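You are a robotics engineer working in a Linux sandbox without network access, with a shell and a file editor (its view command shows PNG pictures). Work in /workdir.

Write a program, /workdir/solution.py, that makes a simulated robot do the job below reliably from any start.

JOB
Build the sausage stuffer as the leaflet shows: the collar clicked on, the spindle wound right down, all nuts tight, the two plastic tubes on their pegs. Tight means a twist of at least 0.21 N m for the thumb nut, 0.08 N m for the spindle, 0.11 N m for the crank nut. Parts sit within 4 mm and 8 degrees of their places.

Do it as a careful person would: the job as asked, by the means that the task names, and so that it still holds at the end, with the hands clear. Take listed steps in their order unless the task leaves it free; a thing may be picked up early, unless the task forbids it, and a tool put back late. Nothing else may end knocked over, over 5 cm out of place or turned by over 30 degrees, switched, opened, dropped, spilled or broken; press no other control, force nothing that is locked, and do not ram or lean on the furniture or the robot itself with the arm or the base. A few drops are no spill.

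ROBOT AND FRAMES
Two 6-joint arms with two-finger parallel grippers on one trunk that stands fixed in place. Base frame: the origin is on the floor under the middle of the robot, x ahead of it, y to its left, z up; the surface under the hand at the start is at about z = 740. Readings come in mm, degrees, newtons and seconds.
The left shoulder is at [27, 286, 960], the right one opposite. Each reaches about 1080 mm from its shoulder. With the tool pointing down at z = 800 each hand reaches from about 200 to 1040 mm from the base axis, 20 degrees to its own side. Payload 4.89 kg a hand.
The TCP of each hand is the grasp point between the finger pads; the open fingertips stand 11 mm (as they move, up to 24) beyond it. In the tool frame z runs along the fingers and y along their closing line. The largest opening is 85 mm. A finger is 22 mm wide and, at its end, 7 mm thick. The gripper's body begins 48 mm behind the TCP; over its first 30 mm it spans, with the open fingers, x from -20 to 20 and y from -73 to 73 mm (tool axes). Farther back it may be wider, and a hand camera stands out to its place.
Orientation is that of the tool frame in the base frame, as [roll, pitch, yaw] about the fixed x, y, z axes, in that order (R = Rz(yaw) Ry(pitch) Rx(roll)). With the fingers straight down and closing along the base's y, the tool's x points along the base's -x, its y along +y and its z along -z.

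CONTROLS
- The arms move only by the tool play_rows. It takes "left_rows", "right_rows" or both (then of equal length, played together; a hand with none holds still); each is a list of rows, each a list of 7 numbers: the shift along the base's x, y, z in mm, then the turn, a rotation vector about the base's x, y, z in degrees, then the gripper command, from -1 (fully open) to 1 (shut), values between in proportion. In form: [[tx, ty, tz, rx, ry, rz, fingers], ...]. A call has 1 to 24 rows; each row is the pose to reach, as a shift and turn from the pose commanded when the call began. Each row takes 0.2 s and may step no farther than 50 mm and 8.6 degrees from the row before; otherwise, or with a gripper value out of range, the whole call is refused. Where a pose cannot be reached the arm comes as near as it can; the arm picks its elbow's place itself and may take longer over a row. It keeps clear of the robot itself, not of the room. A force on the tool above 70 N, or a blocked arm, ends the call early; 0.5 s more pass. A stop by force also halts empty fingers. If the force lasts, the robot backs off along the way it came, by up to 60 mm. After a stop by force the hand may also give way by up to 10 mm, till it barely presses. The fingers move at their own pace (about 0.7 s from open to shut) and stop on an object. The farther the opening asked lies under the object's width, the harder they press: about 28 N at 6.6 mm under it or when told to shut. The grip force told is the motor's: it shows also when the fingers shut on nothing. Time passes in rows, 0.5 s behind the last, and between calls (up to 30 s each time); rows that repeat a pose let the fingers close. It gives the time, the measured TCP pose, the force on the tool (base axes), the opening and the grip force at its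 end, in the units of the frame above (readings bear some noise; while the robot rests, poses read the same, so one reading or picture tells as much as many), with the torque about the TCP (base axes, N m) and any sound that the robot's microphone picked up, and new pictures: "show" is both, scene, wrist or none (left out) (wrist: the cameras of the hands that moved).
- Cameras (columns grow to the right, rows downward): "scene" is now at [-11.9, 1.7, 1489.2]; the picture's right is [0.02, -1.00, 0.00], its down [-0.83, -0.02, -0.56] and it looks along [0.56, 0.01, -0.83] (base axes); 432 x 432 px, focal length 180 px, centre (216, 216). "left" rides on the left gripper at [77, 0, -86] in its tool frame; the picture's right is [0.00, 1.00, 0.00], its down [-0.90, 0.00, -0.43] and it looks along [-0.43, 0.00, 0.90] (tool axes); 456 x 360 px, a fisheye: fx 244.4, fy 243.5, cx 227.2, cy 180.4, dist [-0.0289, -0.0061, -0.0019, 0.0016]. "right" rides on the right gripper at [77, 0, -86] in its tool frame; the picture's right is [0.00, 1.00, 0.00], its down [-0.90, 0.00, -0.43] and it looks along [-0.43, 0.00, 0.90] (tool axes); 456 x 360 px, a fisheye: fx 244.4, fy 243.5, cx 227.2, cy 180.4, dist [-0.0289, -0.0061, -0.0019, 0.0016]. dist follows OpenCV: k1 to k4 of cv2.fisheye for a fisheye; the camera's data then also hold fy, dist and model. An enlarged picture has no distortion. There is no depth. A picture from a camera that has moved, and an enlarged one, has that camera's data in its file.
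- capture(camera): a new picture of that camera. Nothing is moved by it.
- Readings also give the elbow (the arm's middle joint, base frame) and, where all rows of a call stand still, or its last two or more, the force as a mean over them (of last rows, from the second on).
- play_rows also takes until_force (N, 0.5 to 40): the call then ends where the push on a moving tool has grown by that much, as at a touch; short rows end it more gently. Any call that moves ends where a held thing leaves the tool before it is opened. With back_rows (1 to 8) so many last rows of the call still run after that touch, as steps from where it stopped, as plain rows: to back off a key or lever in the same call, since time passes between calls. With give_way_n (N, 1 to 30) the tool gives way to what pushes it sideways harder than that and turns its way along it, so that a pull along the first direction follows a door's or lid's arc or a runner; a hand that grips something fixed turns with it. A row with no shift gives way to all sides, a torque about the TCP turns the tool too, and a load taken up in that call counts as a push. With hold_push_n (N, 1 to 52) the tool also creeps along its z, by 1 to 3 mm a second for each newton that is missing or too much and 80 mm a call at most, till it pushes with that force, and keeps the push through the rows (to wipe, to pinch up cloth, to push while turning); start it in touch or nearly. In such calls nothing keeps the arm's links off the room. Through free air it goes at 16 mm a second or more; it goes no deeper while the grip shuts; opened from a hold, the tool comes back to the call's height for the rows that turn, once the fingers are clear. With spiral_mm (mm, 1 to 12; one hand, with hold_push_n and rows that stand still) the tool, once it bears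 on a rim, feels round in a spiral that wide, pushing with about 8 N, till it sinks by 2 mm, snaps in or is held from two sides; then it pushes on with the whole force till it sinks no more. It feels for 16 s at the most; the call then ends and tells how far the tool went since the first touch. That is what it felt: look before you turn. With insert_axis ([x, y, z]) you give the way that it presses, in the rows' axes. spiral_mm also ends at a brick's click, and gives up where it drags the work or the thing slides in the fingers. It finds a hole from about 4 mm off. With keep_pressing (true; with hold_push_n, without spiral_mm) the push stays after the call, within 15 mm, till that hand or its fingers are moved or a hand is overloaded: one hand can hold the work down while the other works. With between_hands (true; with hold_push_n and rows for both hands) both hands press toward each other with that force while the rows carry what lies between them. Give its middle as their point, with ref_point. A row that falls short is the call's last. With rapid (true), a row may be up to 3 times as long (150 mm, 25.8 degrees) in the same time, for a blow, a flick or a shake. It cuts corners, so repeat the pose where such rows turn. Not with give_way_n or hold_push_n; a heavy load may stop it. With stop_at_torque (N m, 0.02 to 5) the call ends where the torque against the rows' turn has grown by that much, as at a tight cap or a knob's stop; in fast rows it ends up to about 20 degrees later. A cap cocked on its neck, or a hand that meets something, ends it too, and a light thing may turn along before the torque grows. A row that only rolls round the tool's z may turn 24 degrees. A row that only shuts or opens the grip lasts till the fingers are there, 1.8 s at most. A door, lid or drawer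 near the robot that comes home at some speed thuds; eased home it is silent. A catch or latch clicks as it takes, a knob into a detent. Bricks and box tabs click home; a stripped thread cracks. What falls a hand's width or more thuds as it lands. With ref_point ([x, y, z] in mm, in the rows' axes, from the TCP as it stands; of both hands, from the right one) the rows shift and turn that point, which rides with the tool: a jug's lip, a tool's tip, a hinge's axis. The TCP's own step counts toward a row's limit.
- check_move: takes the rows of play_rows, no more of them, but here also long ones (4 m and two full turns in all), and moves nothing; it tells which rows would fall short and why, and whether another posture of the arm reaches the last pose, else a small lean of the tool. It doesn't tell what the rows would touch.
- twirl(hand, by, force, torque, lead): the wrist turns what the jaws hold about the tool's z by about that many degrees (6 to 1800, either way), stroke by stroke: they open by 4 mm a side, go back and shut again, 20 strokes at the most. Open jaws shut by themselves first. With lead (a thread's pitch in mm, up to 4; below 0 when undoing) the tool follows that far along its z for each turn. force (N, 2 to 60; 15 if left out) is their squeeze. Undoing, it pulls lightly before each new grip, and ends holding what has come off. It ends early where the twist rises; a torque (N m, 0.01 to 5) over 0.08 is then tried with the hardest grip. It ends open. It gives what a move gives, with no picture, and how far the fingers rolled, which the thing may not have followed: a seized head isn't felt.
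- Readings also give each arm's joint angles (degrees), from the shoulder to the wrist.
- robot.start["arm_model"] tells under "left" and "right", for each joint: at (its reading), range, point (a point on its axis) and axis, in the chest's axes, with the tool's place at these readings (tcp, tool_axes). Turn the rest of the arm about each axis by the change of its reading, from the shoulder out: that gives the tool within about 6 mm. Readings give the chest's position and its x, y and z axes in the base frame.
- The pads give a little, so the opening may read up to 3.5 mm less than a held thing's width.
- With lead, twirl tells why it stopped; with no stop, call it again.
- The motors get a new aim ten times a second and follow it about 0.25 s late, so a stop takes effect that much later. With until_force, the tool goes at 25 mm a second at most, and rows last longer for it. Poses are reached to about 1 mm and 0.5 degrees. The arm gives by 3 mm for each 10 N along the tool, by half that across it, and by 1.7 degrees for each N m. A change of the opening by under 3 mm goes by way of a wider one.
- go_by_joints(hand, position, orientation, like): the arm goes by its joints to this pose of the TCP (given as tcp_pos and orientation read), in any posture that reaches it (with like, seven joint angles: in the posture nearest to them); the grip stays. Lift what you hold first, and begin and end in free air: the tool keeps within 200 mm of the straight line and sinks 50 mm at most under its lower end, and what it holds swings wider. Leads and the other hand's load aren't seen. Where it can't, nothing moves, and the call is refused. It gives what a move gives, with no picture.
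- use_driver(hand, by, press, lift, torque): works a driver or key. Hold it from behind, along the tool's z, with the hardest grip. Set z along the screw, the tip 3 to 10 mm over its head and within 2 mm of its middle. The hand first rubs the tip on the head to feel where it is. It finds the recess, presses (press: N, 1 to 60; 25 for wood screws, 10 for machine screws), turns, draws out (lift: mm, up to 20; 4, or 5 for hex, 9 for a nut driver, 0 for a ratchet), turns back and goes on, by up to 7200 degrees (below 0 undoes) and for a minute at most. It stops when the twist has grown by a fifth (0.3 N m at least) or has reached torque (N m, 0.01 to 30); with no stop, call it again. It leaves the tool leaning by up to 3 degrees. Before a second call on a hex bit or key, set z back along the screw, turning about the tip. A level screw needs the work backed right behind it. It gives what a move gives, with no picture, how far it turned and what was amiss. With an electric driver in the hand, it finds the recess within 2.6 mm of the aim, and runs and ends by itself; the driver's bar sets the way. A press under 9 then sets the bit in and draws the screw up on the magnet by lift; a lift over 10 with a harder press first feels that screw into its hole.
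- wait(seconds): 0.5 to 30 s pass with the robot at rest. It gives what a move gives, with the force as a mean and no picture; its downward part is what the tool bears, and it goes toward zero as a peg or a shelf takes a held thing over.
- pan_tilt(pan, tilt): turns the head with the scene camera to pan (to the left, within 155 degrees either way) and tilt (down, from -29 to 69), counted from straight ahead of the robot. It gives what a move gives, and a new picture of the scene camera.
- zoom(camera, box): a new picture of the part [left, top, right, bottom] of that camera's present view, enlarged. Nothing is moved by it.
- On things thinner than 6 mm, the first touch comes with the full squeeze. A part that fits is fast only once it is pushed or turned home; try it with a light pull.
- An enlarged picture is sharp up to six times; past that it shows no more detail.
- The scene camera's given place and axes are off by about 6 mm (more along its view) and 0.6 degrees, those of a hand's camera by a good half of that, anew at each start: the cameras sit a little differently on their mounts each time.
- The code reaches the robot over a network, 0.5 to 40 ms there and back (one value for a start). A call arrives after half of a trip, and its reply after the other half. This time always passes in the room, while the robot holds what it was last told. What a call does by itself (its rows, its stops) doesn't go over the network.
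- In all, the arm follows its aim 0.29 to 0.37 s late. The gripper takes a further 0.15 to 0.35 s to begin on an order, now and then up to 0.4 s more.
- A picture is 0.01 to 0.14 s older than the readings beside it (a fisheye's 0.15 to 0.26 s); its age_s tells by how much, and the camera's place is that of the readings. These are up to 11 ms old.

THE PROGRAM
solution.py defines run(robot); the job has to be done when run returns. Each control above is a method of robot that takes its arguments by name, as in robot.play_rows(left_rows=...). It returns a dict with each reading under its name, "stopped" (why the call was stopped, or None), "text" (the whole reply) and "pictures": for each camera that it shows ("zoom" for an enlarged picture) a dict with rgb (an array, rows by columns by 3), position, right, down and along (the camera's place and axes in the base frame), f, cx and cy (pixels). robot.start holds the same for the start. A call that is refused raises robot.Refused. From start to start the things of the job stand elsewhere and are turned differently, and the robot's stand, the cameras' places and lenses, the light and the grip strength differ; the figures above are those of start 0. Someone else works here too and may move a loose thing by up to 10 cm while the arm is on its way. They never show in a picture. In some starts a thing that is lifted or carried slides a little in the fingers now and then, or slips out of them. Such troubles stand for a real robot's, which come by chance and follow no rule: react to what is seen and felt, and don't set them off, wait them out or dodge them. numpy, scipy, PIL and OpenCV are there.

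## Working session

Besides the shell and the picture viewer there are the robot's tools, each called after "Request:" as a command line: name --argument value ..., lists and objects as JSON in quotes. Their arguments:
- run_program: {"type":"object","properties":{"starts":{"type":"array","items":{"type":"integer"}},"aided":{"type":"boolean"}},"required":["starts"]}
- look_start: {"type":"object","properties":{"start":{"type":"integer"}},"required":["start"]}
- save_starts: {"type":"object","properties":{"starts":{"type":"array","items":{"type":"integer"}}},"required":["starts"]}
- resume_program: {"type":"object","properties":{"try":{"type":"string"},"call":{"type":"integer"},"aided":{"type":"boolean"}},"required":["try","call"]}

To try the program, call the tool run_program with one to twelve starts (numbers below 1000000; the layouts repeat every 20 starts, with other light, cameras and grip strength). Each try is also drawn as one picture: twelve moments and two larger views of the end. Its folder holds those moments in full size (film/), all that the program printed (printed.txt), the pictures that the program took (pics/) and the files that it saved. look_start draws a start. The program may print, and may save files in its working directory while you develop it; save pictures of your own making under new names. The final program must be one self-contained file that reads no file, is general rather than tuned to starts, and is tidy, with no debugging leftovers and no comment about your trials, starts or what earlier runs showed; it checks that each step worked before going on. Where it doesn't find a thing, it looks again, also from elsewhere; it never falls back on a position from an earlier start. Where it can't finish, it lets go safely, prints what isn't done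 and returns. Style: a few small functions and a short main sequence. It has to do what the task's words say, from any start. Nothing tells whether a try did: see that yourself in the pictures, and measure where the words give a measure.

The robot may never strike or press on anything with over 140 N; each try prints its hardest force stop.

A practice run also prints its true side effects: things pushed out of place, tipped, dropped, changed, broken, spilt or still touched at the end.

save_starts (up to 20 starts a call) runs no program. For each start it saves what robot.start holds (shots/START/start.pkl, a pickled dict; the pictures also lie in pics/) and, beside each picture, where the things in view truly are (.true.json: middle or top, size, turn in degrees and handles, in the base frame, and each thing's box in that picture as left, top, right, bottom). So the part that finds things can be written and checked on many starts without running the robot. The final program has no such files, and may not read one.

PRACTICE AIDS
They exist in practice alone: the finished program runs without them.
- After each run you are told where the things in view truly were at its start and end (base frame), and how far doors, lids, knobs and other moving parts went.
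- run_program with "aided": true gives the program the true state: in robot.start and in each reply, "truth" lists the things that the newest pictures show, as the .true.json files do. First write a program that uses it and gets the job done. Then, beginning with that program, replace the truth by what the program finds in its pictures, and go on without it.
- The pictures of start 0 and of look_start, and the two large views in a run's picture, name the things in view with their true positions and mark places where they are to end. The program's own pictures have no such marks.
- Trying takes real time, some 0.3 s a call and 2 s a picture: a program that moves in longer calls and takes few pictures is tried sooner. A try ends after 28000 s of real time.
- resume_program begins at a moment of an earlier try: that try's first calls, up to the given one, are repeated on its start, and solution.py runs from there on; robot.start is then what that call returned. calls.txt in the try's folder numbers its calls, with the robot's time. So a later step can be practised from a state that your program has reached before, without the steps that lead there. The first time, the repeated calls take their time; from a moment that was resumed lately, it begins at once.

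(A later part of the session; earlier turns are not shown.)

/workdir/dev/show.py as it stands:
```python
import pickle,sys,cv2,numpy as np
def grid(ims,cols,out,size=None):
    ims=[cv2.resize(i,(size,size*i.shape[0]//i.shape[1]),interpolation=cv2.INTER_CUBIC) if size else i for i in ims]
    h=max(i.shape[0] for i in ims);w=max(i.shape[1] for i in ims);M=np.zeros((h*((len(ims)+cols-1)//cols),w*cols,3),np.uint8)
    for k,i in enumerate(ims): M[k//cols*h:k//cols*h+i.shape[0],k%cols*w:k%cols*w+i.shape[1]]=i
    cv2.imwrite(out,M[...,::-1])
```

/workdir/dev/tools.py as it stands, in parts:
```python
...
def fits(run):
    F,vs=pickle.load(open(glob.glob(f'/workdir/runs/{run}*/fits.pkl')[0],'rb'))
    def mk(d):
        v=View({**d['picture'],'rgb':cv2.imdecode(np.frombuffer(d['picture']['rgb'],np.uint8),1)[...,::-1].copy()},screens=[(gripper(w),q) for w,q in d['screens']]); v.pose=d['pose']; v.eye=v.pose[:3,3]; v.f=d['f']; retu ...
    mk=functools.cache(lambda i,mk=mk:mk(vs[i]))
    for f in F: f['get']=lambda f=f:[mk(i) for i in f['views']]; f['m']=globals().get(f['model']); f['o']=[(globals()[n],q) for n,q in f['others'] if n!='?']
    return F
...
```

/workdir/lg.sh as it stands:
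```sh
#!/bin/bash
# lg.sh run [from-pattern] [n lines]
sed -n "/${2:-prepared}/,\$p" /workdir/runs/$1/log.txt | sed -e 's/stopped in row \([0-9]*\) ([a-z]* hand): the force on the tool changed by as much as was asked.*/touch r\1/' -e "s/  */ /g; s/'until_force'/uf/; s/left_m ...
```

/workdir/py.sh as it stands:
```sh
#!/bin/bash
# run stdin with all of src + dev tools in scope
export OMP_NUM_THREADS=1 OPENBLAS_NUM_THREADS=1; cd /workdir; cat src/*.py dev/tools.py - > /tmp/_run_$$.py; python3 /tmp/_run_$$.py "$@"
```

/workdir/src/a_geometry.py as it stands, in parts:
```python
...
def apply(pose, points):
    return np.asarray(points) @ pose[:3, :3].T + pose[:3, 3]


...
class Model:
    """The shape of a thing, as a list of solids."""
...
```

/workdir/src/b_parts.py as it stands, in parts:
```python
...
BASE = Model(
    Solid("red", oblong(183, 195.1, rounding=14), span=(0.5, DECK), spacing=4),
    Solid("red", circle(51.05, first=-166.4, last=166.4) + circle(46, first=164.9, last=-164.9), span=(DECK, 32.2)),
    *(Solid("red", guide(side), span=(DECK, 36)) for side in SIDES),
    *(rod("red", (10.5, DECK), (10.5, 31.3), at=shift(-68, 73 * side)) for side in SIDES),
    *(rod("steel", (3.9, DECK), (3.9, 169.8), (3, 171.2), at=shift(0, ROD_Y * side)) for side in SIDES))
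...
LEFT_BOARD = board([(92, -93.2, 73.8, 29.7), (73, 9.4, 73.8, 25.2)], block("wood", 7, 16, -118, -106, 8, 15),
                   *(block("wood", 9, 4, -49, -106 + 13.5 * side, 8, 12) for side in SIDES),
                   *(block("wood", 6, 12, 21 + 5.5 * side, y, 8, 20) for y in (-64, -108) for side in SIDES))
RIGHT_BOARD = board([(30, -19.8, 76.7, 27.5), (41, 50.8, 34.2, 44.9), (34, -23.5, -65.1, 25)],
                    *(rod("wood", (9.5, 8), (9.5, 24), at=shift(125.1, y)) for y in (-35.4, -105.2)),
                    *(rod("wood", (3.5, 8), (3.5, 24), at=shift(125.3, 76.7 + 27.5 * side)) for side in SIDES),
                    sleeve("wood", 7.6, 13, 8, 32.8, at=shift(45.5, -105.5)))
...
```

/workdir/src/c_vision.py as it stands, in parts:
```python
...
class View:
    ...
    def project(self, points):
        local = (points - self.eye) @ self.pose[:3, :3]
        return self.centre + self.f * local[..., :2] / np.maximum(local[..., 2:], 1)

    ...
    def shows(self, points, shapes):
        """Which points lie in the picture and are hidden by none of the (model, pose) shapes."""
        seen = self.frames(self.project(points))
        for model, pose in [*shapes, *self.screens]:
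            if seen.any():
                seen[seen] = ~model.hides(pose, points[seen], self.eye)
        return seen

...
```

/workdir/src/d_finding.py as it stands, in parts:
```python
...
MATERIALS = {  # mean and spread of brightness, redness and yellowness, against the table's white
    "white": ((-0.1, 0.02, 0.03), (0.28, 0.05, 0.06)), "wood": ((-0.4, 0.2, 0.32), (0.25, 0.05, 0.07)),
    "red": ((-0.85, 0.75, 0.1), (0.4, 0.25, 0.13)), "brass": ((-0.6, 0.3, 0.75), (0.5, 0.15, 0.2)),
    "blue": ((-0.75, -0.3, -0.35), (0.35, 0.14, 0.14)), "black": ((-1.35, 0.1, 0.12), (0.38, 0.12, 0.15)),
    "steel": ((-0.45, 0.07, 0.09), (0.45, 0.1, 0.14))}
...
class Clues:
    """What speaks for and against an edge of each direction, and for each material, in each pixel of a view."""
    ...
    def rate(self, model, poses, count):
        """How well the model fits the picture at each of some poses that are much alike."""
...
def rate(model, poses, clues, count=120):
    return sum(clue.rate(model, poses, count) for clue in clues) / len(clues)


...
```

```bash
cd /workdir; cat dev/log.py; cat dev/tools.py | head -120; ls runs | tail -8; ./lg.sh 021_start1 "install 4" 120 260
```

```text
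import pickle,time,sys,re,os
np.set_printoptions(precision=1,suppress=True,linewidth=200)
LOG=[]; FITS=[]; STATE={'t':0,'n':0,'bench':None,'f':None}
def log(*a):
    if STATE['f'] is None: STATE['f']=open('log.txt','w')
    print(f"{STATE['n']:4d} {STATE['t']:6.1f}",*a,file=STATE['f'],flush=True)
KNOWN=re.compile(r'^(t|(left|right)_(tcp_pos|orientation|wrist_force|torque|opening|grip_force|joint angles|elbow)|chest \w+|head pan, tilt|stopped|truth):.*$',re.M)
class Spy:
    def __init__(s,r): s.r=r; s.start=r.start; s.Refused=r.Refused
    def __getattr__(s,name):
        def call(**kw):
            rep=getattr(s.r,name)(**kw); STATE['n']+=1; STATE['t']=rep.get('t',STATE['t'])
            if name=='check_move':
                if 'short' in rep['text']: log('    check',rep['text'][:110])
            elif name not in('zoom','capture'):
                h=kw.get('hand') or ('left' if 'left_rows' in kw else 'right'); rows=kw.get(h+'_rows')
                opt={k:(np.round(v,2).tolist() if not isinstance(v,str) else v) for k,v in kw.items() if not k.endswith('_rows') and k!='hand'}
                extra=' '.join(l for l in KNOWN.sub('',rep['text']).split('\n') if l.strip() and 'joints allow' not in l)
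                log('   ',name if name!='play_rows' else f'{len(rows)}r {np.array(rows[-1][:6])}',h[0],opt or '','->',np.array(rep[h+'_tcp_pos']),'F',np.array(rep[h+'_wrist_force']),'w',rep[h+'_opening'],rep[h+'_grip_force'],('STOP '+str(rep['stopped'])) if rep['stopped'] else '',extra[:400])
            return rep
        return call
def model_name(m):
    return next((k for k,v in globals().items() if v is m),'?')
def jpg(a): return cv2.imencode('.jpg',a[...,::-1],[1,93])[1].tobytes()
_fit=fit
def fit(model,pose,views,others=(),*a,**k):
    p,s=_fit(model,pose,views,others,*a,**k); caller=sys._getframe(1).f_code.co_name
    d=step_to(pose,p)
    if 'axes' in k: d=np.r_[d[:3]@k['axes'],d[3:]@k['axes']]
    log(f'fit#{len(FITS)}',caller,model_name(model),'sup %.2f'%s,'moved',d,'at',p[:3,3],'tilt %.1f'%angle(p[:3,2],UP))
    FITS.append(dict(model=model_name(model),start=pose,pose=p,support=s,caller=caller,others=[(model_name(m),q) for m,q in others],args=a,kw=k,views=[id(v) for v in views]))
    for v in views:
        if id(v) not in VIEWS: VIEWS[id(v)]=v
    return p,s
VIEWS={}
def dump():
    vs={i:dict(picture={**v.picture,'rgb':jpg(v.rgb)},pose=v.pose,f=v.f,screens=[(min(range(0,87),key=lambda w:gripper(w) is not m),q) for m,q in v.screens[:1]]) for i,v in VIEWS.items()}
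    pickle.dump((FITS,vs),open('fits.pkl','wb'))
_View_init=View.__init__
def snapshot(b):
    return dict(table=b.table,poses=[t.pose for t in (b.base,b.leaflet,b.boards[1],b.boards[-1])],parts=[(p.pose,p.placed) for p in b.parts],hands={s:(h.error,h.white) for s,h in b.hands.items()})
def restore(b,s):
    b.table=s['table']; b.unseen.pose=None
    for t,p in zip((b.base,b.leaflet,b.boards[1],b.boards[-1]),s['poses']): t.pose=p
    for t,(p,d) in zip(b.parts,s['parts']): t.pose,t.placed=p,d
    for k,(e,w) in s['hands'].items(): b.hands[k].error,b.hands[k].white=e,w
def traced(f):
    def g(*a,**k):
        names=[x.name for x in a if isinstance(x,Thing)]; c=time.process_time()
        log('>',f.__name__,*names)
        try: return f(*a,**k)
        except Trouble as e:
            if not getattr(e,'told',0): log('TROUBLE',f.__name__,e); e.told=1
            raise
    return g
for _n in TRACE if 'TRACE' in globals() else ('locate','approach','take','hover','feed','click','screw','put','set_aside','recover','check_host','finish'):
    if _n in globals(): globals()[_n]=traced(globals()[_n])
_install=install; SNAPS={}
_approach=approach
def approach(bench,part,places):
    r=_approach(bench,part,places); T=part.pose@r[1].pose
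    log('grip cost %.1f lean %.0f open %.0f back %d room %.0f'%(r[1].cost,angle(T[:3,2],-UP),r[1].opening,r[2],12/np.exp(crowding(bench.terrain(part),T,max(r[1].opening,r[1].width))/3)),r[0].name); return r
_hover=hover
def hover(bench,hand,places):
    r=_hover(bench,hand,places); log('place',r.pose[:3,3],'final' if r.final else 'ASIDE %.0f'%r.cost,'lean %.0f'%angle(hand.pose[:3,2],-UP),'misfit %.1f %.1f'%r.misfit(held_pose(hand))); return r
_feed=feed
def feed(hand,place):
    r=_feed(hand,place); log('fed to %.1f'%place.height(held_pose(hand))); return r
_find=Bench.find
def find(self,part,views,clues,middle,reach,home=None):
    _find(self,part,views,clues,middle,reach,home)
    if self.unseen.pose is None: log('SEARCH',part.name,middle,reach,'->',part.pose[:3,3])
Bench.find=find
class Enough(BaseException): pass
def install(bench,part):
    k=bench.parts.index(part)
    if k<OPT.get('first',0) or k in OPT.get('skip',()): return True
    if k not in SNAPS: SNAPS[k]=dict(n=STATE['n']+OPT.get('call',0),state=snapshot(bench),start={k:v for k,v in STATE['start'].items() if k!='truth'})
    if k>OPT.get('last',99): raise Enough
    t,c=STATE['t'],time.process_time(); log('=====',k,part.name)
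    r=_install(bench,part)
    if part.pose is not None:
        e=inv(seats(bench,part)[0].pose)@part.pose
        log('done' if r else 'FAILED',part.name,e[:3,3],'tilt %.1f'%angle(e[:3,2],UP),'%.0fs cpu %.0f'%(STATE['t']-t,time.process_time()-c))
    return r
_prepare=prepare
def prepare(bench):
    STATE['bench']=bench
    if 'state' in OPT: restore(bench,OPT['state'])
    else: _prepare(bench)
    log('prepared cpu %.0f'%time.process_time())
_run=run
def run(robot):
    import traceback
    spy=Spy(robot); spy.start=dict(robot.start)
    if 'state' in OPT:
        spy.start.update(arm_model=OPT['arm_model'],pictures={})
        for n in ('left','right'):
            T=shift(*spy.start[n+'_tcp_pos'])@turn('xyz',*spy.start[n+'_orientation'])@OPT['mount'][n]
            spy.start['pictures'][n]={**OPT['lens'][n],'rgb':np.zeros((360,456,3),np.uint8),'position':T[:3,3],'right':T[:3,0],'down':T[:3,1],'along':T[:3,2]}
    STATE['start']={**spy.start,'pictures':{n:{k:v for k,v in p.items() if k!='rgb'} for n,p in spy.start['pictures'].items()}}
    try: _run(spy)
    except Enough: pass
    except Exception as e:
        tb=traceback.extract_tb(e.__traceback__)
        print('CRASH',repr(e)[:300],[(f.name,f.lineno) for f in tb][-6:]); log('CRASH',traceback.format_exc())
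    dump(); pickle.dump(SNAPS,open('snaps.pkl','wb'))
    print('t %.0f cpu %.0f'%(STATE['t'],time.process_time()))
import pickle,sys,time,glob
sys.path.insert(0,'/workdir/dev')
from show import grid
np.set_printoptions(precision=2,suppress=True,linewidth=170)
def overlay(view,shapes,scale=2,others=(),col=(0,255,0),crop=None):
    im=cv2.resize(view.rgb,None,fx=scale,fy=scale,interpolation=cv2.INTER_CUBIC)
    allp=[]
    for m,p in shapes:
        pts,_=visible_contour(m,p,view,[s for s in [*shapes,*others] if s[1] is not p],most=3000)
        px=(view.project(apply(p,pts))+.5)*scale-.5; allp.append(px)
        for u,v in px: cv2.circle(im,(int(round(u*8)),int(round(v*8))),6,col,-1,cv2.LINE_AA,3)
    if crop and len(np.vstack(allp)):
        a=np.vstack(allp); c=(a.min(0)+a.max(0))/2; h=int((a.max(0)-a.min(0)).max()/2*crop)+4
        im=cv2.getRectSubPix(im,(2*h,2*h),(float(c[0]),float(c[1])))
    return im
def ortho(view,T,w,h,res=4,step=10):
    """picture of the plane z=0 of frame T; x to the right, y up; grid ticks"""
    xs=np.arange(w[0],w[1],1/res); ys=np.arange(h[1],h[0],-1/res); X,Y=np.meshgrid(xs,ys)
    px=view.project(apply(T,np.stack([X,Y,0*X],-1))).astype(np.float32)
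    im=cv2.remap(view.rgb,px,None,cv2.INTER_CUBIC).copy()
    for x in range(int(np.ceil(w[0]/step))*step,int(w[1]),step):
        u=int((x-w[0])*res); cv2.putText(im,str(x),(u-8,10),0,.33,(255,255,255),1,cv2.LINE_AA)
        for y in range(int(np.ceil(h[0]/step))*step,int(h[1]),step):
            v=int((h[1]-y)*res); cv2.drawMarker(im,(u,v),(0,255,255),cv2.MARKER_CROSS,3)
            cv2.putText(im,str(y),(0,v+3),0,.33,(255,255,255),1,cv2.LINE_AA)
    return im
def PP(T): return f"{T[:3,3]} rpy {Rotation.from_matrix(T[:3,:3]).as_euler('xyz',degrees=True)}"
from scipy.spatial import cKDTree
def shapefit(build,prm,groups,reaches=(3,2,1.2,.7,.5,.4),fixed=(),cams=None,focal=False,verbose=True):
    """groups: list of dict(pose,views,slack,others). cams: {name: correction} refined if given (view.hand, view.given)"""
    prm=dict(prm); keys=[k for k in prm if k not in fixed]; p0=dict(prm)
    for g in groups: g['start']=g['pose']
    names=list(cams) if cams else []; fs={n:0. for n in names}
    n=len(keys)+6*len(groups)+7*len(names)
    for reach in reaches:
      for it in range(2):
        m=build(**prm); ms=[build(**{**prm,k:prm[k]+.1}) for k in keys]
        H=np.zeros((n,n)); b=np.zeros(n); W=[]
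        for i,k in enumerate(keys): H[i,i]+=1/2**2; b[i]+=(p0[k]-prm[k])/2**2
        for gi,g in enumerate(groups):
            o=len(keys)+6*gi; S=np.diag(1/np.array(g.get('slack',FREE),float)**2); H[o:o+6,o:o+6]+=S; b[o:o+6]+=S@step_to(g['pose'],g['start'])
            T=g['pose']
            for v in g['views']:
                pts,tan=visible_contour(m,T,v,g.get('others',()),most=3000)
                if len(pts)<8: continue
                pts=apply(T,pts); tan=tan@T[:3,:3].T
                ac,gap,w=v.find_edges(pts,tan,reach); J=np.zeros((len(pts),n)); W.append(w)
                for i,mm in enumerate(ms):
                    q,qt=mm.contour(T,v.eye)
                    _,j=cKDTree(np.hstack([q,5*qt])).query(np.hstack([pts,5*tan])); d=q[j]-pts
                    mt=unit(qt[j]+tan); d=d-mt*(d*mt).sum(1,keepdims=True)
                    J[:,i]=np.clip((d*ac).sum(1)/.1,-2,2)*(norm(d,axis=1)<.4)
                J[:,o:o+6]=lever(pts,ac,T[:3,3])
                if cams:
                    c=len(keys)+6*len(groups)+7*names.index(v.hand)
                    J[:,c:c+6]=-lever(apply(inv(v.given),pts),ac@v.given[:3,:3],cams[v.hand][:3,3])
                    if focal: J[:,c+6]=.01*(apply(inv(v.pose),pts)[:,:2]*(ac@v.pose[:3,:3])[:,:2]).sum(1)
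                H+=J.T*w@J/reach**2; b+=J.T@(w*gap)/reach**2
        st=np.linalg.solve(H+1e-2*np.eye(n),b)
        for i,k in enumerate(keys): prm[k]+=st[i]
        for gi,g in enumerate(groups): g['pose']=nudged(g['pose'],st[len(keys)+6*gi:][:6])
        for ci,nm in enumerate(names):
            s=st[len(keys)+6*len(groups)+7*ci:][:7]; cams[nm]=nudged(cams[nm],s[:6]); fs[nm]+=s[6]
            for g in groups:
                for v in g['views']:
                    if v.hand==nm: v.pose=v.given@cams[nm]; v.f*=1+.01*s[6]
    if verbose:
        sd=np.sqrt(np.diag(np.linalg.inv(H+1e-2*np.eye(n))))
        print(' '.join(f'{k}={prm[k]:.2f}'+('?' if sd[i]>.15 else '') for i,k in enumerate(keys)),'support %.2f'%np.concatenate(W).mean())
        for g in groups: print('  ',PP(g['pose']))
        for nm in names: print('  ',nm,step_to(np.eye(4),cams[nm]),'f%%: %.2f'%fs[nm])
    return prm,build(**prm)
def mkview(p,cams=None):
    v=View(p,cams[p['hand']] if cams else np.zeros(7)); v.given=camera_pose(p); v.hand=p['hand']; v.tag=p.get('tag'); return v
def dataset(i):
    f=(glob.glob(f'/workdir/runs/01[45]_start{100+i}/data.pkl')+glob.glob(f'/workdir/runs/013_start{i}/data.pkl'))[0]
    return pickle.load(open(f,'rb'))
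def hview(p,error): return View(p,error,[(gripper(round(float(p['opening']))),p['tcp'])])
import functools
@functools.cache
def SET(): return pickle.load(open('/workdir/dev/set.pkl','rb'))
def sviews(i,n,kind='survey'): d=SET()[i][n]; return [hview(p,d['error']) for p in d[kind]]
def save(ims,cols,name='v/a.png',size=None):
    size=size or ims[0].shape[1::-1]
    ims=[cv2.resize(i,size,interpolation=cv2.INTER_AREA) for i in ims]
    while len(ims)%cols: ims.append(0*ims[0])
    cv2.imwrite(name,np.vstack([np.hstack(ims[i:i+cols]) for i in range(0,len(ims),cols)])[...,::-1])
def white_of(i,n): return np.percentile(np.vstack([p['rgb'][::4,::4].reshape(-1,3) for p in SET()[i][n]['cal']]),80,axis=0)
def spins(rest,step=15,span=360): return [turn('z',a)@rest for a in range(0,span,step)]
@functools.cache
def fits(run):
    F,vs=pickle.load(open(glob.glob(f'/workdir/runs/{run}*/fits.pkl')[0],'rb'))
    def mk(d):
        v=View({**d['picture'],'rgb':cv2.imdecode(np.frombuffer(d['picture']['rgb'],np.uint8),1)[...,::-1].copy()},screens=[(gripper(w),q) for w,q in d['screens']]); v.pose=d['pose']; v.eye=v.pose[:3,3]; v.f=d['f']; return v
    mk=functools.cache(lambda i,mk=mk:mk(vs[i]))
    for f in F: f['get']=lambda f=f:[mk(i) for i in f['views']]; f['m']=globals().get(f['model']); f['o']=[(globals()[n],q) for n,q in f['others'] if n!='?']
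    return F
def showfits(run,ids,cols=6,size=300,key='pose',name='v/a.png'):
    ims=[]
    for k in ids:
        f=fits(run)[k]
        for v in f['get']():
            im=cv2.resize(overlay(v,[(f['m'],f[key])],others=f['o'],scale=2),(size,size),interpolation=cv2.INTER_AREA); cv2.putText(im,f"{k} {f['caller']} {f['support']:.2f}",(3,14),0,.5,(255,255,0),1,cv2.LINE_AA); ims.append(im)
    save(ims,cols,name)
FOUND_ORDER={'left':[None,None,0,3,4,5,1,2,6],'right':[None,None,9,15,7,8,18,12,13,16,10,11,17,14]}
class FakeRobot:
    Refused=KeyError
    def __init__(s,st): s.start=st
@functools.cache
def FOUND(): return {**pickle.load(open('/workdir/dev/found0.pkl','rb')),**pickle.load(open('/workdir/dev/found10.pkl','rb'))}
def layout(i):
    d=SET()[i]; b=Bench(FakeRobot(d['start'])); b.unseen.pose=None
    b.base.pose=d['left']['base']; b.table=b.base.pose[2,3]
    for n,s in (('left',1),('right',-1)):
        L=FOUND()[i,n]; dz=shift(z=b.table-d[n]['base'][2,3]); b.leaflet.pose=dz@L[0]; b.boards[s].pose=dz@L[1]
        for k,p in zip(FOUND_ORDER[n][2:],L[2:]): b.parts[k].pose=dz@p@(shift(z=-4.7) if k in (12,13) else np.eye(4))
    return b
015_start119
016_start2
017_start2
018_start2
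019_start2
020_start2
021_start1
021_start2
```

```bash
cd /workdir; ./lg.sh 021_start1 "===== 4" 90 260; ls runs/021_start1/pics | tail -60 | tr '\n' ' '
```

```text
 189 319.7 ===== 4 seal
 189 319.7 > locate seal
 191 325.5 23r [-172.7 363.8 -64.7 -11.1 -12.9 123.8] l -> [489.6 217.5 918.7] F [-0.3 -0.4 -1.1] w 39.8 0.0 
 194 329.9 18r [ 13.1 32.6 -0.5 0.1 -0. -90.1] l -> [503.1 250.5 917.5] F [-0.2 0.5 -0.5] w 39.8 0.0 
 195 329.9 fit#55 measure SEAL sup 0.65 moved [ 0.1 -0. 0.1 1.4 -0.1 0.1] at [511.9 227.7 756.5] tilt 10.5
 195 329.9 > take seal
 195 329.9 > approach seal
 197 333.6 12r [ 9.4 -33.3 -104.3 27.5 11.8 36.1] l -> [511.2 216.9 813.3] F [-0.7 -0.6 0.1] w 39.8 0.1 
 197 333.6 grip cost 0.0 lean 10 open 41 back 35 room 12 left
 198 333.6 fit#56 take SEAL sup 0.95 moved [-0.1 0. -0. 0. -0. -0. ] at [511.9 227.8 756.5] tilt 10.5
 198 333.6 fit#57 take SEAL sup 0.72 moved [-0.1 0. -0. 0. -0.1 0.2] at [511.9 227.8 756.4] tilt 10.5
 199 336.3 9r [ 0.9 6.7 -34.5 0.2 -0.1 0.2] l {uf: 4.0} -> [512.3 224.1 779.4] F [-0.4 -0.4 -0.3] w 39.8 0.1 
 200 339.0 2r [0. 0. 0. 0. 0. 0.] l -> [512.2 224. 779.6] F [ 0.5 -0.1 -0.2] w 56.3 0.1 
 200 339.0 TROUBLE take the fingers missed it
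 200 339.0 > recover
 201 340.3 2r [0. 0. 0. 0. 0. 0.] l -> [513. 223.9 779.6] F [ 0.4 -0.6 -0.4] w 65.0 0.0 
 202 341.5 3r [ 0.4 -6.6 34.4 0. 0. 0. ] l -> [513.5 217.3 813.7] F [ 0.3 -0.4 -1.7] w 65.0 0.0 
 202 341.5 > locate seal
 204 345.3 15r [-24.5 0.5 104.5 -11.7 -28.3 51.4] l -> [488.7 217.7 918.1] F [ 0.5 0. -0.9] w 64.7 0.1 
 207 349.6 18r [ 14. 32.3 0.1 -0. -0.1 -89.6] l -> [502.1 250. 917.3] F [0.5 0.1 0.4] w 65.2 0.0 
 208 349.6 fit#58 measure SEAL sup 0.06 moved [-2.1 0.4 6.1 3.7 0.5 -0.6] at [509.8 228.1 762.6] tilt 14.3
 208 349.6 fit#59 measure SEAL sup 0.07 moved [ 0.6 -2.2 -2.1 1.1 -6. 2.9] at [511.5 215.8 771.3] tilt 29.8
 210 355.2 21r [-28.6 -63.3 71.1 1. 4.7 114.8] l -> [474.2 187.1 989.8] F [-0.3 0.4 -0.7] w 65.2 0.0 
 213 359.0 15r [-14. 62.6 -1.4 -0.1 0.2 -70.1] l -> [460. 249.2 989. ] F [ 0.1 1.2 -0.6] w 65.2 0.0 
 216 362.8 15r [ 54.8 34.6 -0.6 0. 0.1 -70.1] l -> [515.3 283.8 986.7] F [ 0.3 0.5 -0.6] w 65.2 0.1 
 217 362.8 fit#60 find SEAL sup 0.13 moved [-2.5 -1.2 2.6 -0.9 -2. -0.1] at [620. 227.5 769.5] tilt 31.9
 217 362.8 SEARCH seal [511.9 227.8 749.1] 130 -> [620. 227.5 769.5]
 219 369.2 22r [ 84.4 -68.1 -56. -2.7 -4.3 119.1] l -> [599.4 215.7 931.5] F [ 0.5 0.6 -1. ] w 65.2 0.0 
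 222 373.5 18r [ 11.6 33. -0.8 0.3 0. -89.9] l -> [610.2 248.7 930.5] F [ 0.2 -0.7 -0.1] w 65.2 0.1 
 223 373.5 fit#61 measure SEAL sup 0.11 moved [ 0.7 2. 0.9 0.7 -2.2 -0.2] at [620.7 229.5 770.4] tilt 30.3
 223 373.5 fit#62 measure SEAL sup 0.11 moved [-1. -2. -1.9 -3.7 -2.4 1.2] at [621.2 207.3 749.2] tilt 31.8
 225 379.0 21r [ -90.1 -205.2 208. 0.5 4.6 107. ] l -> [ 519.5 44. 1139.6] F [ 0.4 -0.8 -0.6] w 65.2 0.1 
 228 382.9 15r [-21.5 153.9 -1.1 -0. 0.1 -69.9] l -> [ 499.6 197.9 1137. ] F [-0.4 0.1 -1.4] w 65.2 0.1 
 231 386.7 15r [136. 73.5 1.5 -0.2 -0.1 -70.1] l -> [ 634.6 271.5 1137.6] F [ 0.6 -0.2 -1.3] w 64.7 0.1 
 232 386.7 fit#63 find SEAL sup 0.11 moved [-1.2 3.8 -0.4 9.3 0.6 -3.7] at [721.7 -99.2 749.6] tilt 41.5
 232 386.7 SEARCH seal [619.3 136.4 749.1] 300 -> [721.7 -99.2 749.6]
 234 392.9 19r [ 91. -372.7 -225.3 4.8 5. 103.7] l -> [ 726.2 -100.8 913.4] F [ 0.1 0.5 -0.2] w 64.7 0.1 
 237 397.3 18r [ -3.3 -3.9 -1.1 0.1 0.1 -89.8] l -> [ 723.2 -104.9 912.2] F [0.5 0. 0.5] w 64.7 0.1 
 238 397.3 fit#64 measure SEAL sup 0.06 moved [-1.4 0.5 1.5 -0.8 1.2 1.7] at [720.3 -98.6 751. ] tilt 41.2
 238 397.3 fit#65 measure SEAL sup 0.10 moved [ 2.1 0.4 -5.5 -0.7 0.1 0.4] at [ 701.2 -113.3 743.9] tilt 70.7
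 240 402.9 20r [-138.2 -72.7 138. -3.4 -6.5 110. ] l -> [ 584.2 -178. 1050.5] F [ 0.6 0.7 -0.6] w 64.7 0.1 
 243 406.8 15r [ 14.4 101.6 -0.3 0.2 0.5 -69.8] l -> [ 598.7 -76. 1049.6] F [ 0.8 0.3 -0.5] w 64.7 0.1 
 246 410.6 15r [ 99.7 21.4 0.6 -0.1 -0. -70.3] l -> [ 698.2 -55.1 1050.2] F [ 0.3 -0.9 -0.3] w 65.2 0.1 
 247 410.6 fit#66 find SEAL sup 0.57 moved [ 2.8 -0.9 -9.6 -8.6 -10. -1.4] at [ 680.3 -149.2 743.7] tilt 14.0
 247 410.6 SEARCH seal [ 664.1 -136.7 749.1] 200 -> [ 680.3 -149.2 743.7]
 249 417.6 24r [ -5.2 -89.5 -143.5 9.2 8.5 129.9] l -> [ 693. -144.3 907. ] F [-0.7 0.4 0.3] w 65.2 0.1 
 250 418.4 1r [0. 0. 0. 0. 0. 0.] l -> [ 693. -144.3 907. ] F [0.8 0.7 0.1] w 65.2 0.0 
 253 423.8 22r [ -16.7 -18.5 -0.3 -0.1 -0.4 -119.9] l -> [ 676.9 -161.8 905.8] F [ 0.2 0.4 -0.5] w 65.2 0.1 
 254 423.8 fit#67 measure SEAL sup 0.26 moved [ 0.2 -4. -6.4 -7. -0.5 -5.3] at [ 680.5 -153.3 737.3] tilt 18.4
 254 423.8 fit#68 measure SEAL sup 0.40 moved [0.5 1.7 1. 1.3 4.6 3.8] at [ 671.5 -148.6 755.4] tilt 4.3
 254 423.8 > take seal
 254 423.8 > approach seal
 256 434.7 24r [-196.6 654.1 199. 6.4 4.6 87.9] l -> [ 480.5 490.5 1103.7] F [ 0.2 -0.5 -0.4] w 65.2 0.1 
 257 436.6 6r [-80.3 27.7 -15.7 0.6 0.9 14.3] l -> [ 399.8 519.2 1089.1] F [-0.3 0.7 0.3] w 65.2 0.0 
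 257 436.6 TROUBLE approach there is no room to grip it
 257 436.6 > recover
 257 436.6 > locate seal
 259 445.1 24r [ 303.8 -614.8 -148. 1.7 -7.1 16.3] l -> [704.4 -95.2 943.1] F [ 0.2 -0.5 -1.4] w 65.2 0.1 
 260 446.7 5r [-18.2 -48.6 -22.5 -0.4 -0.6 0.8] l -> [ 685.2 -143.8 920. ] F [-0.4 -0.9 0.7] w 64.7 0.1 
 263 452.0 22r [ -16.6 -18.5 -1.5 -0.4 0.1 -119.7] l -> [ 669.9 -164.5 918.5] F [ 1.4 1.7 -0.1] w 65.3 0.1 
 264 452.0 fit#69 measure SEAL sup 0.33 moved [-1.5 0.7 0.9 -3.8 -0.9 1.3] at [ 670. -147.8 756.4] tilt 6.4
 264 452.0 fit#70 measure SEAL sup 0.29 moved [-1.5 -0. -0.2 -4.1 -5.1 -4.5] at [ 668.8 -151.2 764.6] tilt 32.4
 264 452.0 > take seal
 264 452.0 > approach seal
 266 461.1 24r [-213.5 666.4 183.7 6.8 4.9 92.1] l -> [ 454.8 502.1 1100.8] F [ 0.2 0.2 -0.9] w 65.3 0.0 
 267 462.7 5r [-56.4 18.1 -13.1 0.5 0.7 10.2] l -> [ 397.9 519.8 1088.1] F [0.1 0.4 0.6] w 65.3 0.1 
 267 462.7 TROUBLE approach there is no room to grip it
 267 462.7 > recover
 267 462.7 > locate seal
 269 471.5 24r [ 330.4 -605.6 -148.1 -0.4 1.5 16.6] l -> [730.4 -84.4 940.2] F [ 0.4 -0.7 -0.3] w 64.8 0.1 
 270 473.1 5r [-18.2 -49.4 -25.4 0.1 0.1 0.9] l -> [ 712.7 -133.6 914.9] F [-0.8 -0.5 0.2] w 64.8 0.0 
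 273 478.2 21r [ -45.7 -27.7 4.6 -8.1 -8.8 -120. ] l -> [ 665.7 -160.1 920.3] F [-0.4 -0.6 -0.2] w 65.2 0.0 
 274 478.2 fit#71 measure SEAL sup 0.38 moved [-1.1 1.6 1.6 3.2 9.1 -1. ] at [ 669. -146.3 758. ] tilt 12.2
 274 478.2 fit#72 measure SEAL sup 0.38 moved [-1. -0.1 1.1 -2.8 7.4 1.6] at [ 669.1 -147.4 754.8] tilt 11.8
 274 478.2 > take seal
 274 478.2 > approach seal
 276 488.4 24r [-197.3 655.9 183.1 6.5 4.7 90.1] l -> [ 469.1 494. 1102. ] F [0.1 0.8 0.6] w 65.2 0.0 
 277 490.0 5r [-68.4 24.2 -14.3 0.6 0.8 12.6] l -> [ 399.1 518.5 1087.5] F [-0.2 -0.4 0.5] w 65.2 0.1 
 277 490.0 TROUBLE approach there is no room to grip it
 277 490.0 > recover
 277 490.0 > locate seal
 279 501.8 24r [ 328.8 -602.3 -145.8 -0.2 1.8 16.5] l -> [728. -84.3 942.5] F [-0.3 -0.3 0. ] w 64.8 0.0 
 280 503.4 5r [-18.3 -50.1 -25.6 0.1 0.1 0.9] l -> [ 709.9 -133.2 917.9] F [ 0.8 0.1 -0.5] w 64.8 0.1 
 283 508.6 21r [ -43.3 -26.8 3.1 -8.1 -8.8 -119.7] l -> [ 667.3 -159.4 920.1] F [-0.4 -0.1 -1.1] w 64.8 0.1 
 284 508.6 fit#73 measure SEAL sup 0.32 moved [ 0.2 -0.4 -0.8 1. 2.4 -5.7] at [ 669.1 -146.7 757.2] tilt 14.5
 284 508.6 fit#74 measure SEAL sup 0.26 moved [ 0.6 0.8 3. 8. 4.3 -2.2] at [ 669.7 -144.8 758.3] tilt 15.4
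 284 508.6 > take seal
 284 508.6 > approach seal
 286 520.8 24r [-198.9 655.4 183.3 6.2 4.9 90. ] l -> [ 467.9 496.8 1102.9] F [-0.3 0.4 0. ] w 64.8 0.1 
 287 522.4 5r [-68.4 24. -14.3 0.5 0.8 12.6] l -> [ 400.1 518.6 1088.9] F [-0.1 -0.5 -0.5] w 64.8 0.1 
306_zoom.json 306_zoom.png 309_zoom.json 309_zoom.png 317_zoom.json 317_zoom.png 320_zoom.json 320_zoom.png 328_zoom.json 328_zoom.png 331_zoom.json 331_zoom.png 334_zoom.json 334_zoom.png 337_zoom.json 337_zoom.png 340_zoom.json 340_zoom.png 345_zoom.json 345_zoom.png 348_zoom.json 348_zoom.png 352_zoom.json 352_zoom.png 355_zoom.json 355_zoom.png 358_zoom.json 358_zoom.png 362_zoom.json 362_zoom.png 365_zoom.json 365_zoom.png 368_zoom.json 368_zoom.png 371_zoom.json 371_zoom.png 374_zoom.json 374_zoom.png 377_zoom.json 377_zoom.png 380_zoom.json 380_zoom.png 388_zoom.json 388_zoom.png 391_zoom.json 391_zoom.png 399_zoom.json 399_zoom.png 402_zoom.json 402_zoom.png 405_zoom.json 405_zoom.png 408_zoom.json 408_zoom.png 411_zoom.json 411_zoom.png 415_zoom.json 415_zoom.png 418_zoom.json 418_zoom.png 
```

```bash
cd /workdir; cat mont.py; ls runs/021_start1/pics | grep png | tr '\n' ' '; sed -n 225,242p runs/021_start1/calls.txt | cut -c1-200; head -5 runs/021_start1/calls.txt | cut -c1-300; wc -l runs/021_start1/calls.txt
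```

```text
import sys
from PIL import Image, ImageDraw
def mont(files,out,cols=2,scale=1.0,label=True):
    ims=[Image.open(f).convert('RGB') for f in files]
    ims=[i.resize((int(i.width*scale),int(i.height*scale)),Image.LANCZOS) for i in ims]
    w=max(i.width for i in ims);h=max(i.height for i in ims)
    rows=(len(ims)+cols-1)//cols
    M=Image.new('RGB',(w*cols,h*rows))
    for k,i in enumerate(ims):
        if label: ImageDraw.Draw(i).text((3,3),'/'.join(files[k].split('/')[-3:]).replace('pics/',''),fill=(0,255,0))
        M.paste(i,((k%cols)*w,(k//cols)*h))
    M.save(out)
if __name__=='__main__':
    mont(sys.argv[4:],sys.argv[1],int(sys.argv[2]),float(sys.argv[3]))
000_left.png 000_right.png 000_scene.png 006_scene.png 007_zoom.png 008_scene.png 009_zoom.png 014_zoom.png 017_zoom.png 021_zoom.png 024_zoom.png 028_zoom.png 032_zoom.png 035_zoom.png 039_zoom.png 046_zoom.png 049_zoom.png 053_zoom.png 056_zoom.png 060_zoom.png 064_zoom.png 067_zoom.png 071_zoom.png 078_zoom.png 081_zoom.png 085_zoom.png 092_zoom.png 093_zoom.png 110_zoom.png 113_zoom.png 117_zoom.png 120_zoom.png 123_zoom.png 130_zoom.png 131_zoom.png 145_zoom.png 148_zoom.png 151_zoom.png 155_zoom.png 158_zoom.png 165_zoom.png 166_zoom.png 179_zoom.png 182_zoom.png 186_zoom.png 189_zoom.png 192_zoom.png 199_zoom.png 200_zoom.png 214_zoom.png 217_zoom.png 220_zoom.png 224_zoom.png 227_zoom.png 234_zoom.png 238_zoom.png 241_zoom.png 244_zoom.png 247_zoom.png 251_zoom.png 254_zoom.png 257_zoom.png 260_zoom.png 263_zoom.png 267_zoom.png 270_zoom.png 273_zoom.png 276_zoom.png 279_zoom.png 284_zoom.png 287_zoom.png 295_zoom.png 298_zoom.png 306_zoom.png 309_zoom.png 317_zoom.png 320_zoom.png 328_zoom.png 331_zoom.png 334_zoom.png 337_zoom.png 340_zoom.png 345_zoom.png 348_zoom.png 352_zoom.png 355_zoom.png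 358_zoom.png 362_zoom.png 365_zoom.png 368_zoom.png 371_zoom.png 374_zoom.png 377_zoom.png 380_zoom.png 388_zoom.png 391_zoom.png 399_zoom.png 402_zoom.png 405_zoom.png 408_zoom.png 411_zoom.png 415_zoom.png 418_zoom.png 225 379.0 s play_rows
226 379.0 s zoom
227 379.2 s check_move
228 382.9 s play_rows
229 382.9 s zoom
230 383.1 s check_move
231 386.7 s play_rows
232 386.7 s zoom
233 388.5 s check_move
234 392.9 s play_rows
235 392.9 s zoom
236 393.1 s check_move
237 397.3 s play_rows
238 397.3 s zoom
239 398.3 s check_move
240 402.9 s play_rows
241 403.0 s zoom
242 403.1 s check_move
1 0.3 s check_move
2 4.6 s play_rows
3 4.7 s check_move
4 7.1 s play_rows
5 7.1 s capture
379 runs/021_start1/calls.txt
```

```bash
cd /workdir; P=runs/021_start1/pics; python3 mont.py v/a.png 3 0.9 $P/227_zoom.png $P/234_zoom.png $P/238_zoom.png $P/244_zoom.png $P/257_zoom.png $P/260_zoom.png
```

```text
(no output)
```

View /workdir/v/a.png

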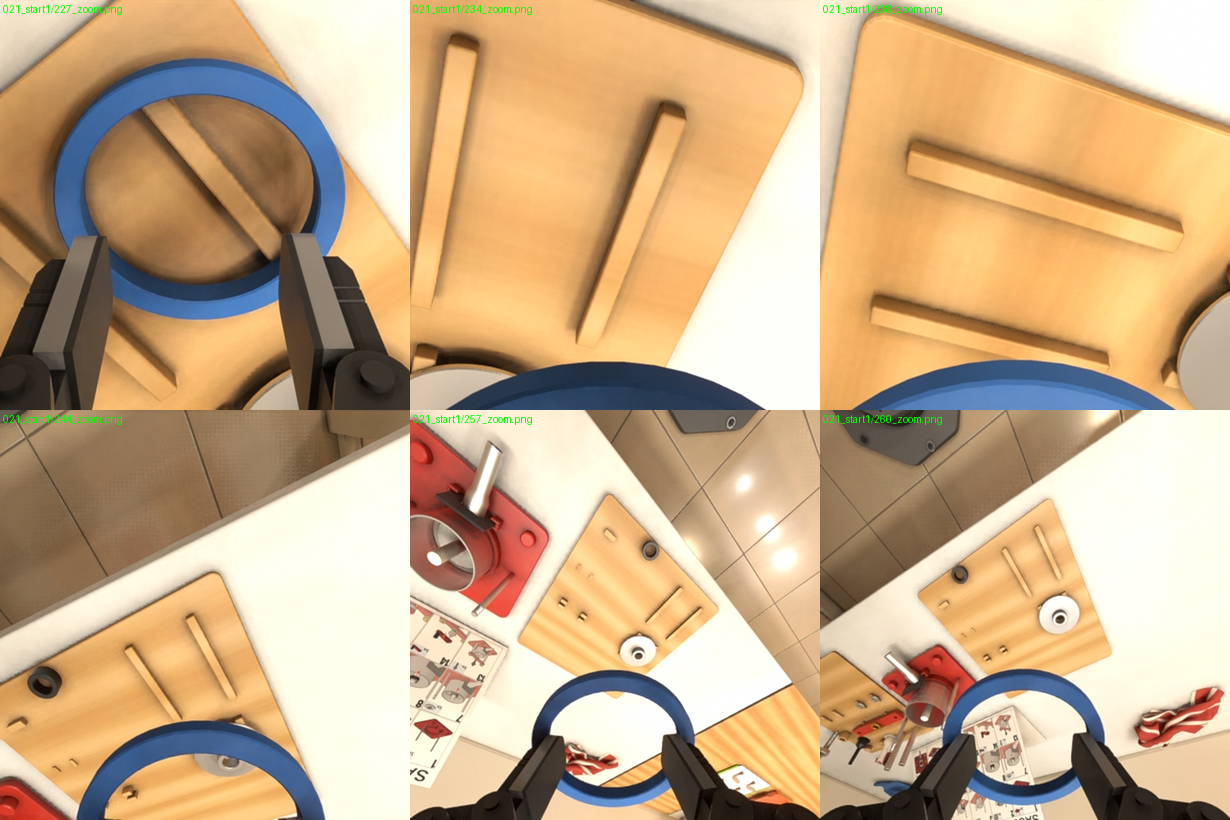

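```bash
cd /workdir; grep -n "STOP" runs/021_start2/log.txt | sed 's/.*STOP//' | cut -c1-140 | sort | uniq -c | sort -rn | head; ./py.sh <<'EOF'
for run in ('021_start1','021_start2'):
    F=fits(run); S=pickle.load(open(f'runs/{run}/snaps.pkl','rb'))[0]['state']
    out=[]
    for k,f in enumerate(F):
        if f['caller']=='measure' and f['support']>.2:
            vs=f['get'](); white=S['hands'][1][1]
            grounds=[(m,p) for m,p in f['o'] if m in (BASE,LEFT_BOARD,RIGHT_BOARD)]
            shapes=[(m,p) for m,p in f['o'] if m not in (BASE,LEFT_BOARD,RIGHT_BOARD)]+[(Model(*BASE.solids[1:]),grounds[0][1])]
            cl=[Clues(v,white,grounds,shapes) for v in vs]
            cl2=[Clues(v,white,grounds,()) for v in vs]
            # colour of visible skin
            cs=[]
            for v,c in zip(vs,cl2):
                pts=apply(f['pose'],f['m'].skin); idx=np.arange(len(pts))[::len(pts)//600+1]
                idx=idx[v.shows(pts[idx],[(f['m'],f['pose']),*f['o']])]
                px=np.rint(v.project(pts[idx])).astype(int)
                mats=[8+list(MATERIALS).index(c_) for c_ in f['m'].colours[idx]]
                cs.append(c.maps[mats,px[:,1],px[:,0]])
            out.append(f"{k} {f['model']} s{f['support']:.2f} r{rate(f['m'],f['pose'][None],cl)[0]:.2f} c{np.concatenate(cs).mean():.2f}")
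    print(run,' | '.join(out))
EOF
```

```text
      2  stopped in row 6 (left hand): the force on the tool changed by as much as was asked; the commanded pose now lies on the row's line, as far 
      2  stopped in row 2 (left hand): the force on the tool changed by as much as was asked; the commanded pose now lies on the row's line, as far 
      1  stopped in row 9 (left hand): the force on the tool changed by as much as was asked; the commanded pose now lies on the row's line, as far 
      1  stopped in row 5 (left hand): the force on the tool changed by as much as was asked; the commanded pose now lies on the row's line, as far 
      1  stopped in row 4 (left hand): the force on the tool changed by as much as was asked; the commanded pose now lies on the row's line, as far 
      1  stopped in row 3 (left hand): the force on the tool changed by as much as was asked; the commanded pose now lies on the row's line, as far 
      1  stopped in row 2 (left hand): it sank and bears again, or is held from two sides; the commanded pose is now the measured one left_mean forc
021_start1 23 BARREL s0.65 r1.07 c-0.41 | 28 BARREL s0.67 r0.60 c-0.32 | 29 BARREL s0.67 r0.60 c-0.32 | 30 BARREL s0.66 r0.60 c-0.32 | 31 STEEL_TUBE s0.64 r1.35 c0.06 | 36 STEEL_TUBE s0.54 r0.60 c-0.17 | 37 STEEL_TUBE s0.53 r0.58 c-0.16 | 38 STEEL_TUBE s0.39 r0.09 c-0.25 | 39 FORK s0.62 r1.01 c-0.27 | 44 FORK s0.63 r0.19 c0.07 | 45 FORK s0.61 r0.17 c0.15 | 46 FORK s0.51 r0.17 c0.06 | 47 PISTON s0.59 r1.38 c0.12 | 52 PISTON s0.53 r0.00 c-0.12 | 53 PISTON s0.54 r0.00 c-0.12 | 54 PISTON s0.51 r0.00 c-0.10 | 55 SEAL s0.65 r2.87 c0.85 | 67 SEAL s0.26 r-0.01 c-0.98 | 68 SEAL s0.40 r0.00 c-0.93 | 69 SEAL s0.33 r0.00 c-0.99 | 70 SEAL s0.29 r0.00 c-0.96 | 71 SEAL s0.38 r0.00 c-1.00 | 72 SEAL s0.38 r0.00 c-1.00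 | 73 SEAL s0.32 r0.00 c-1.00 | 74 SEAL s0.26 r0.00 c-1.00 | 76 SEAL s0.22 r0.01 c-0.92 | 79 SEAL s0.20 r-0.03 c-0.96 | 84 SEAL s0.31 r0.00 c-0.99 | 86 SEAL s0.34 r0.00 c-0.94 | 87 SEAL s0.34 r0.00 c-0.97 | 88 SEAL s0.29 r0.00 c-1.00 | 89 SEAL s0.25 r-0.01 c-1.00 | 92 SEAL s0.85 r0.00 c-1.00
021_start2 23 BARREL s0.58 r1.00 c-0.44 | 55 BARREL s0.47 r0.65 c-0.30 | 56 BARREL s0.49 r0.65 c-0.31 | 57 BARREL s0.47 r0.65 c-0.32 | 58 BARREL s0.47 r0.68 c-0.31 | 59 STEEL_TUBE s0.55 r1.34 c0.05 | 64 STEEL_TUBE s0.24 r-0.15 c-0.14 | 65 STEEL_TUBE s0.20 r-0.18 c-0.16 | 67 STEEL_TUBE s0.47 r0.55 c-0.15 | 68 FORK s0.80 r1.35 c-0.23 | 73 FORK s0.60 r0.12 c0.19 | 74 FORK s0.61 r0.12 c0.19 | 75 FORK s0.54 r0.13 c0.14 | 76 PISTON s0.55 r1.66 c0.25 | 81 PISTON s0.47 r0.00 c-0.03 | 82 PISTON s0.48 r0.00 c-0.01 | 83 PISTON s0.32 r0.00 c-0.02 | 85 SEAL s0.79 r3.09 c0.91 | 89 SEAL s0.88 r3.24 c0.88 | 92 SEAL s0.85 r3.23 c0.89 | 111 SEAL s0.68 r2.88 c0.88 | 114 SEAL s0.79 r2.95 c0.88 | 120 SEAL s0.40 r-0.01 c-0.94 | 121 SEAL s0.58 r0.00 c-0.94 | 122 SEAL s0.28 r0.00 c-0.98 | 123 SEAL s0.34 r-0.01 c-0.97
```

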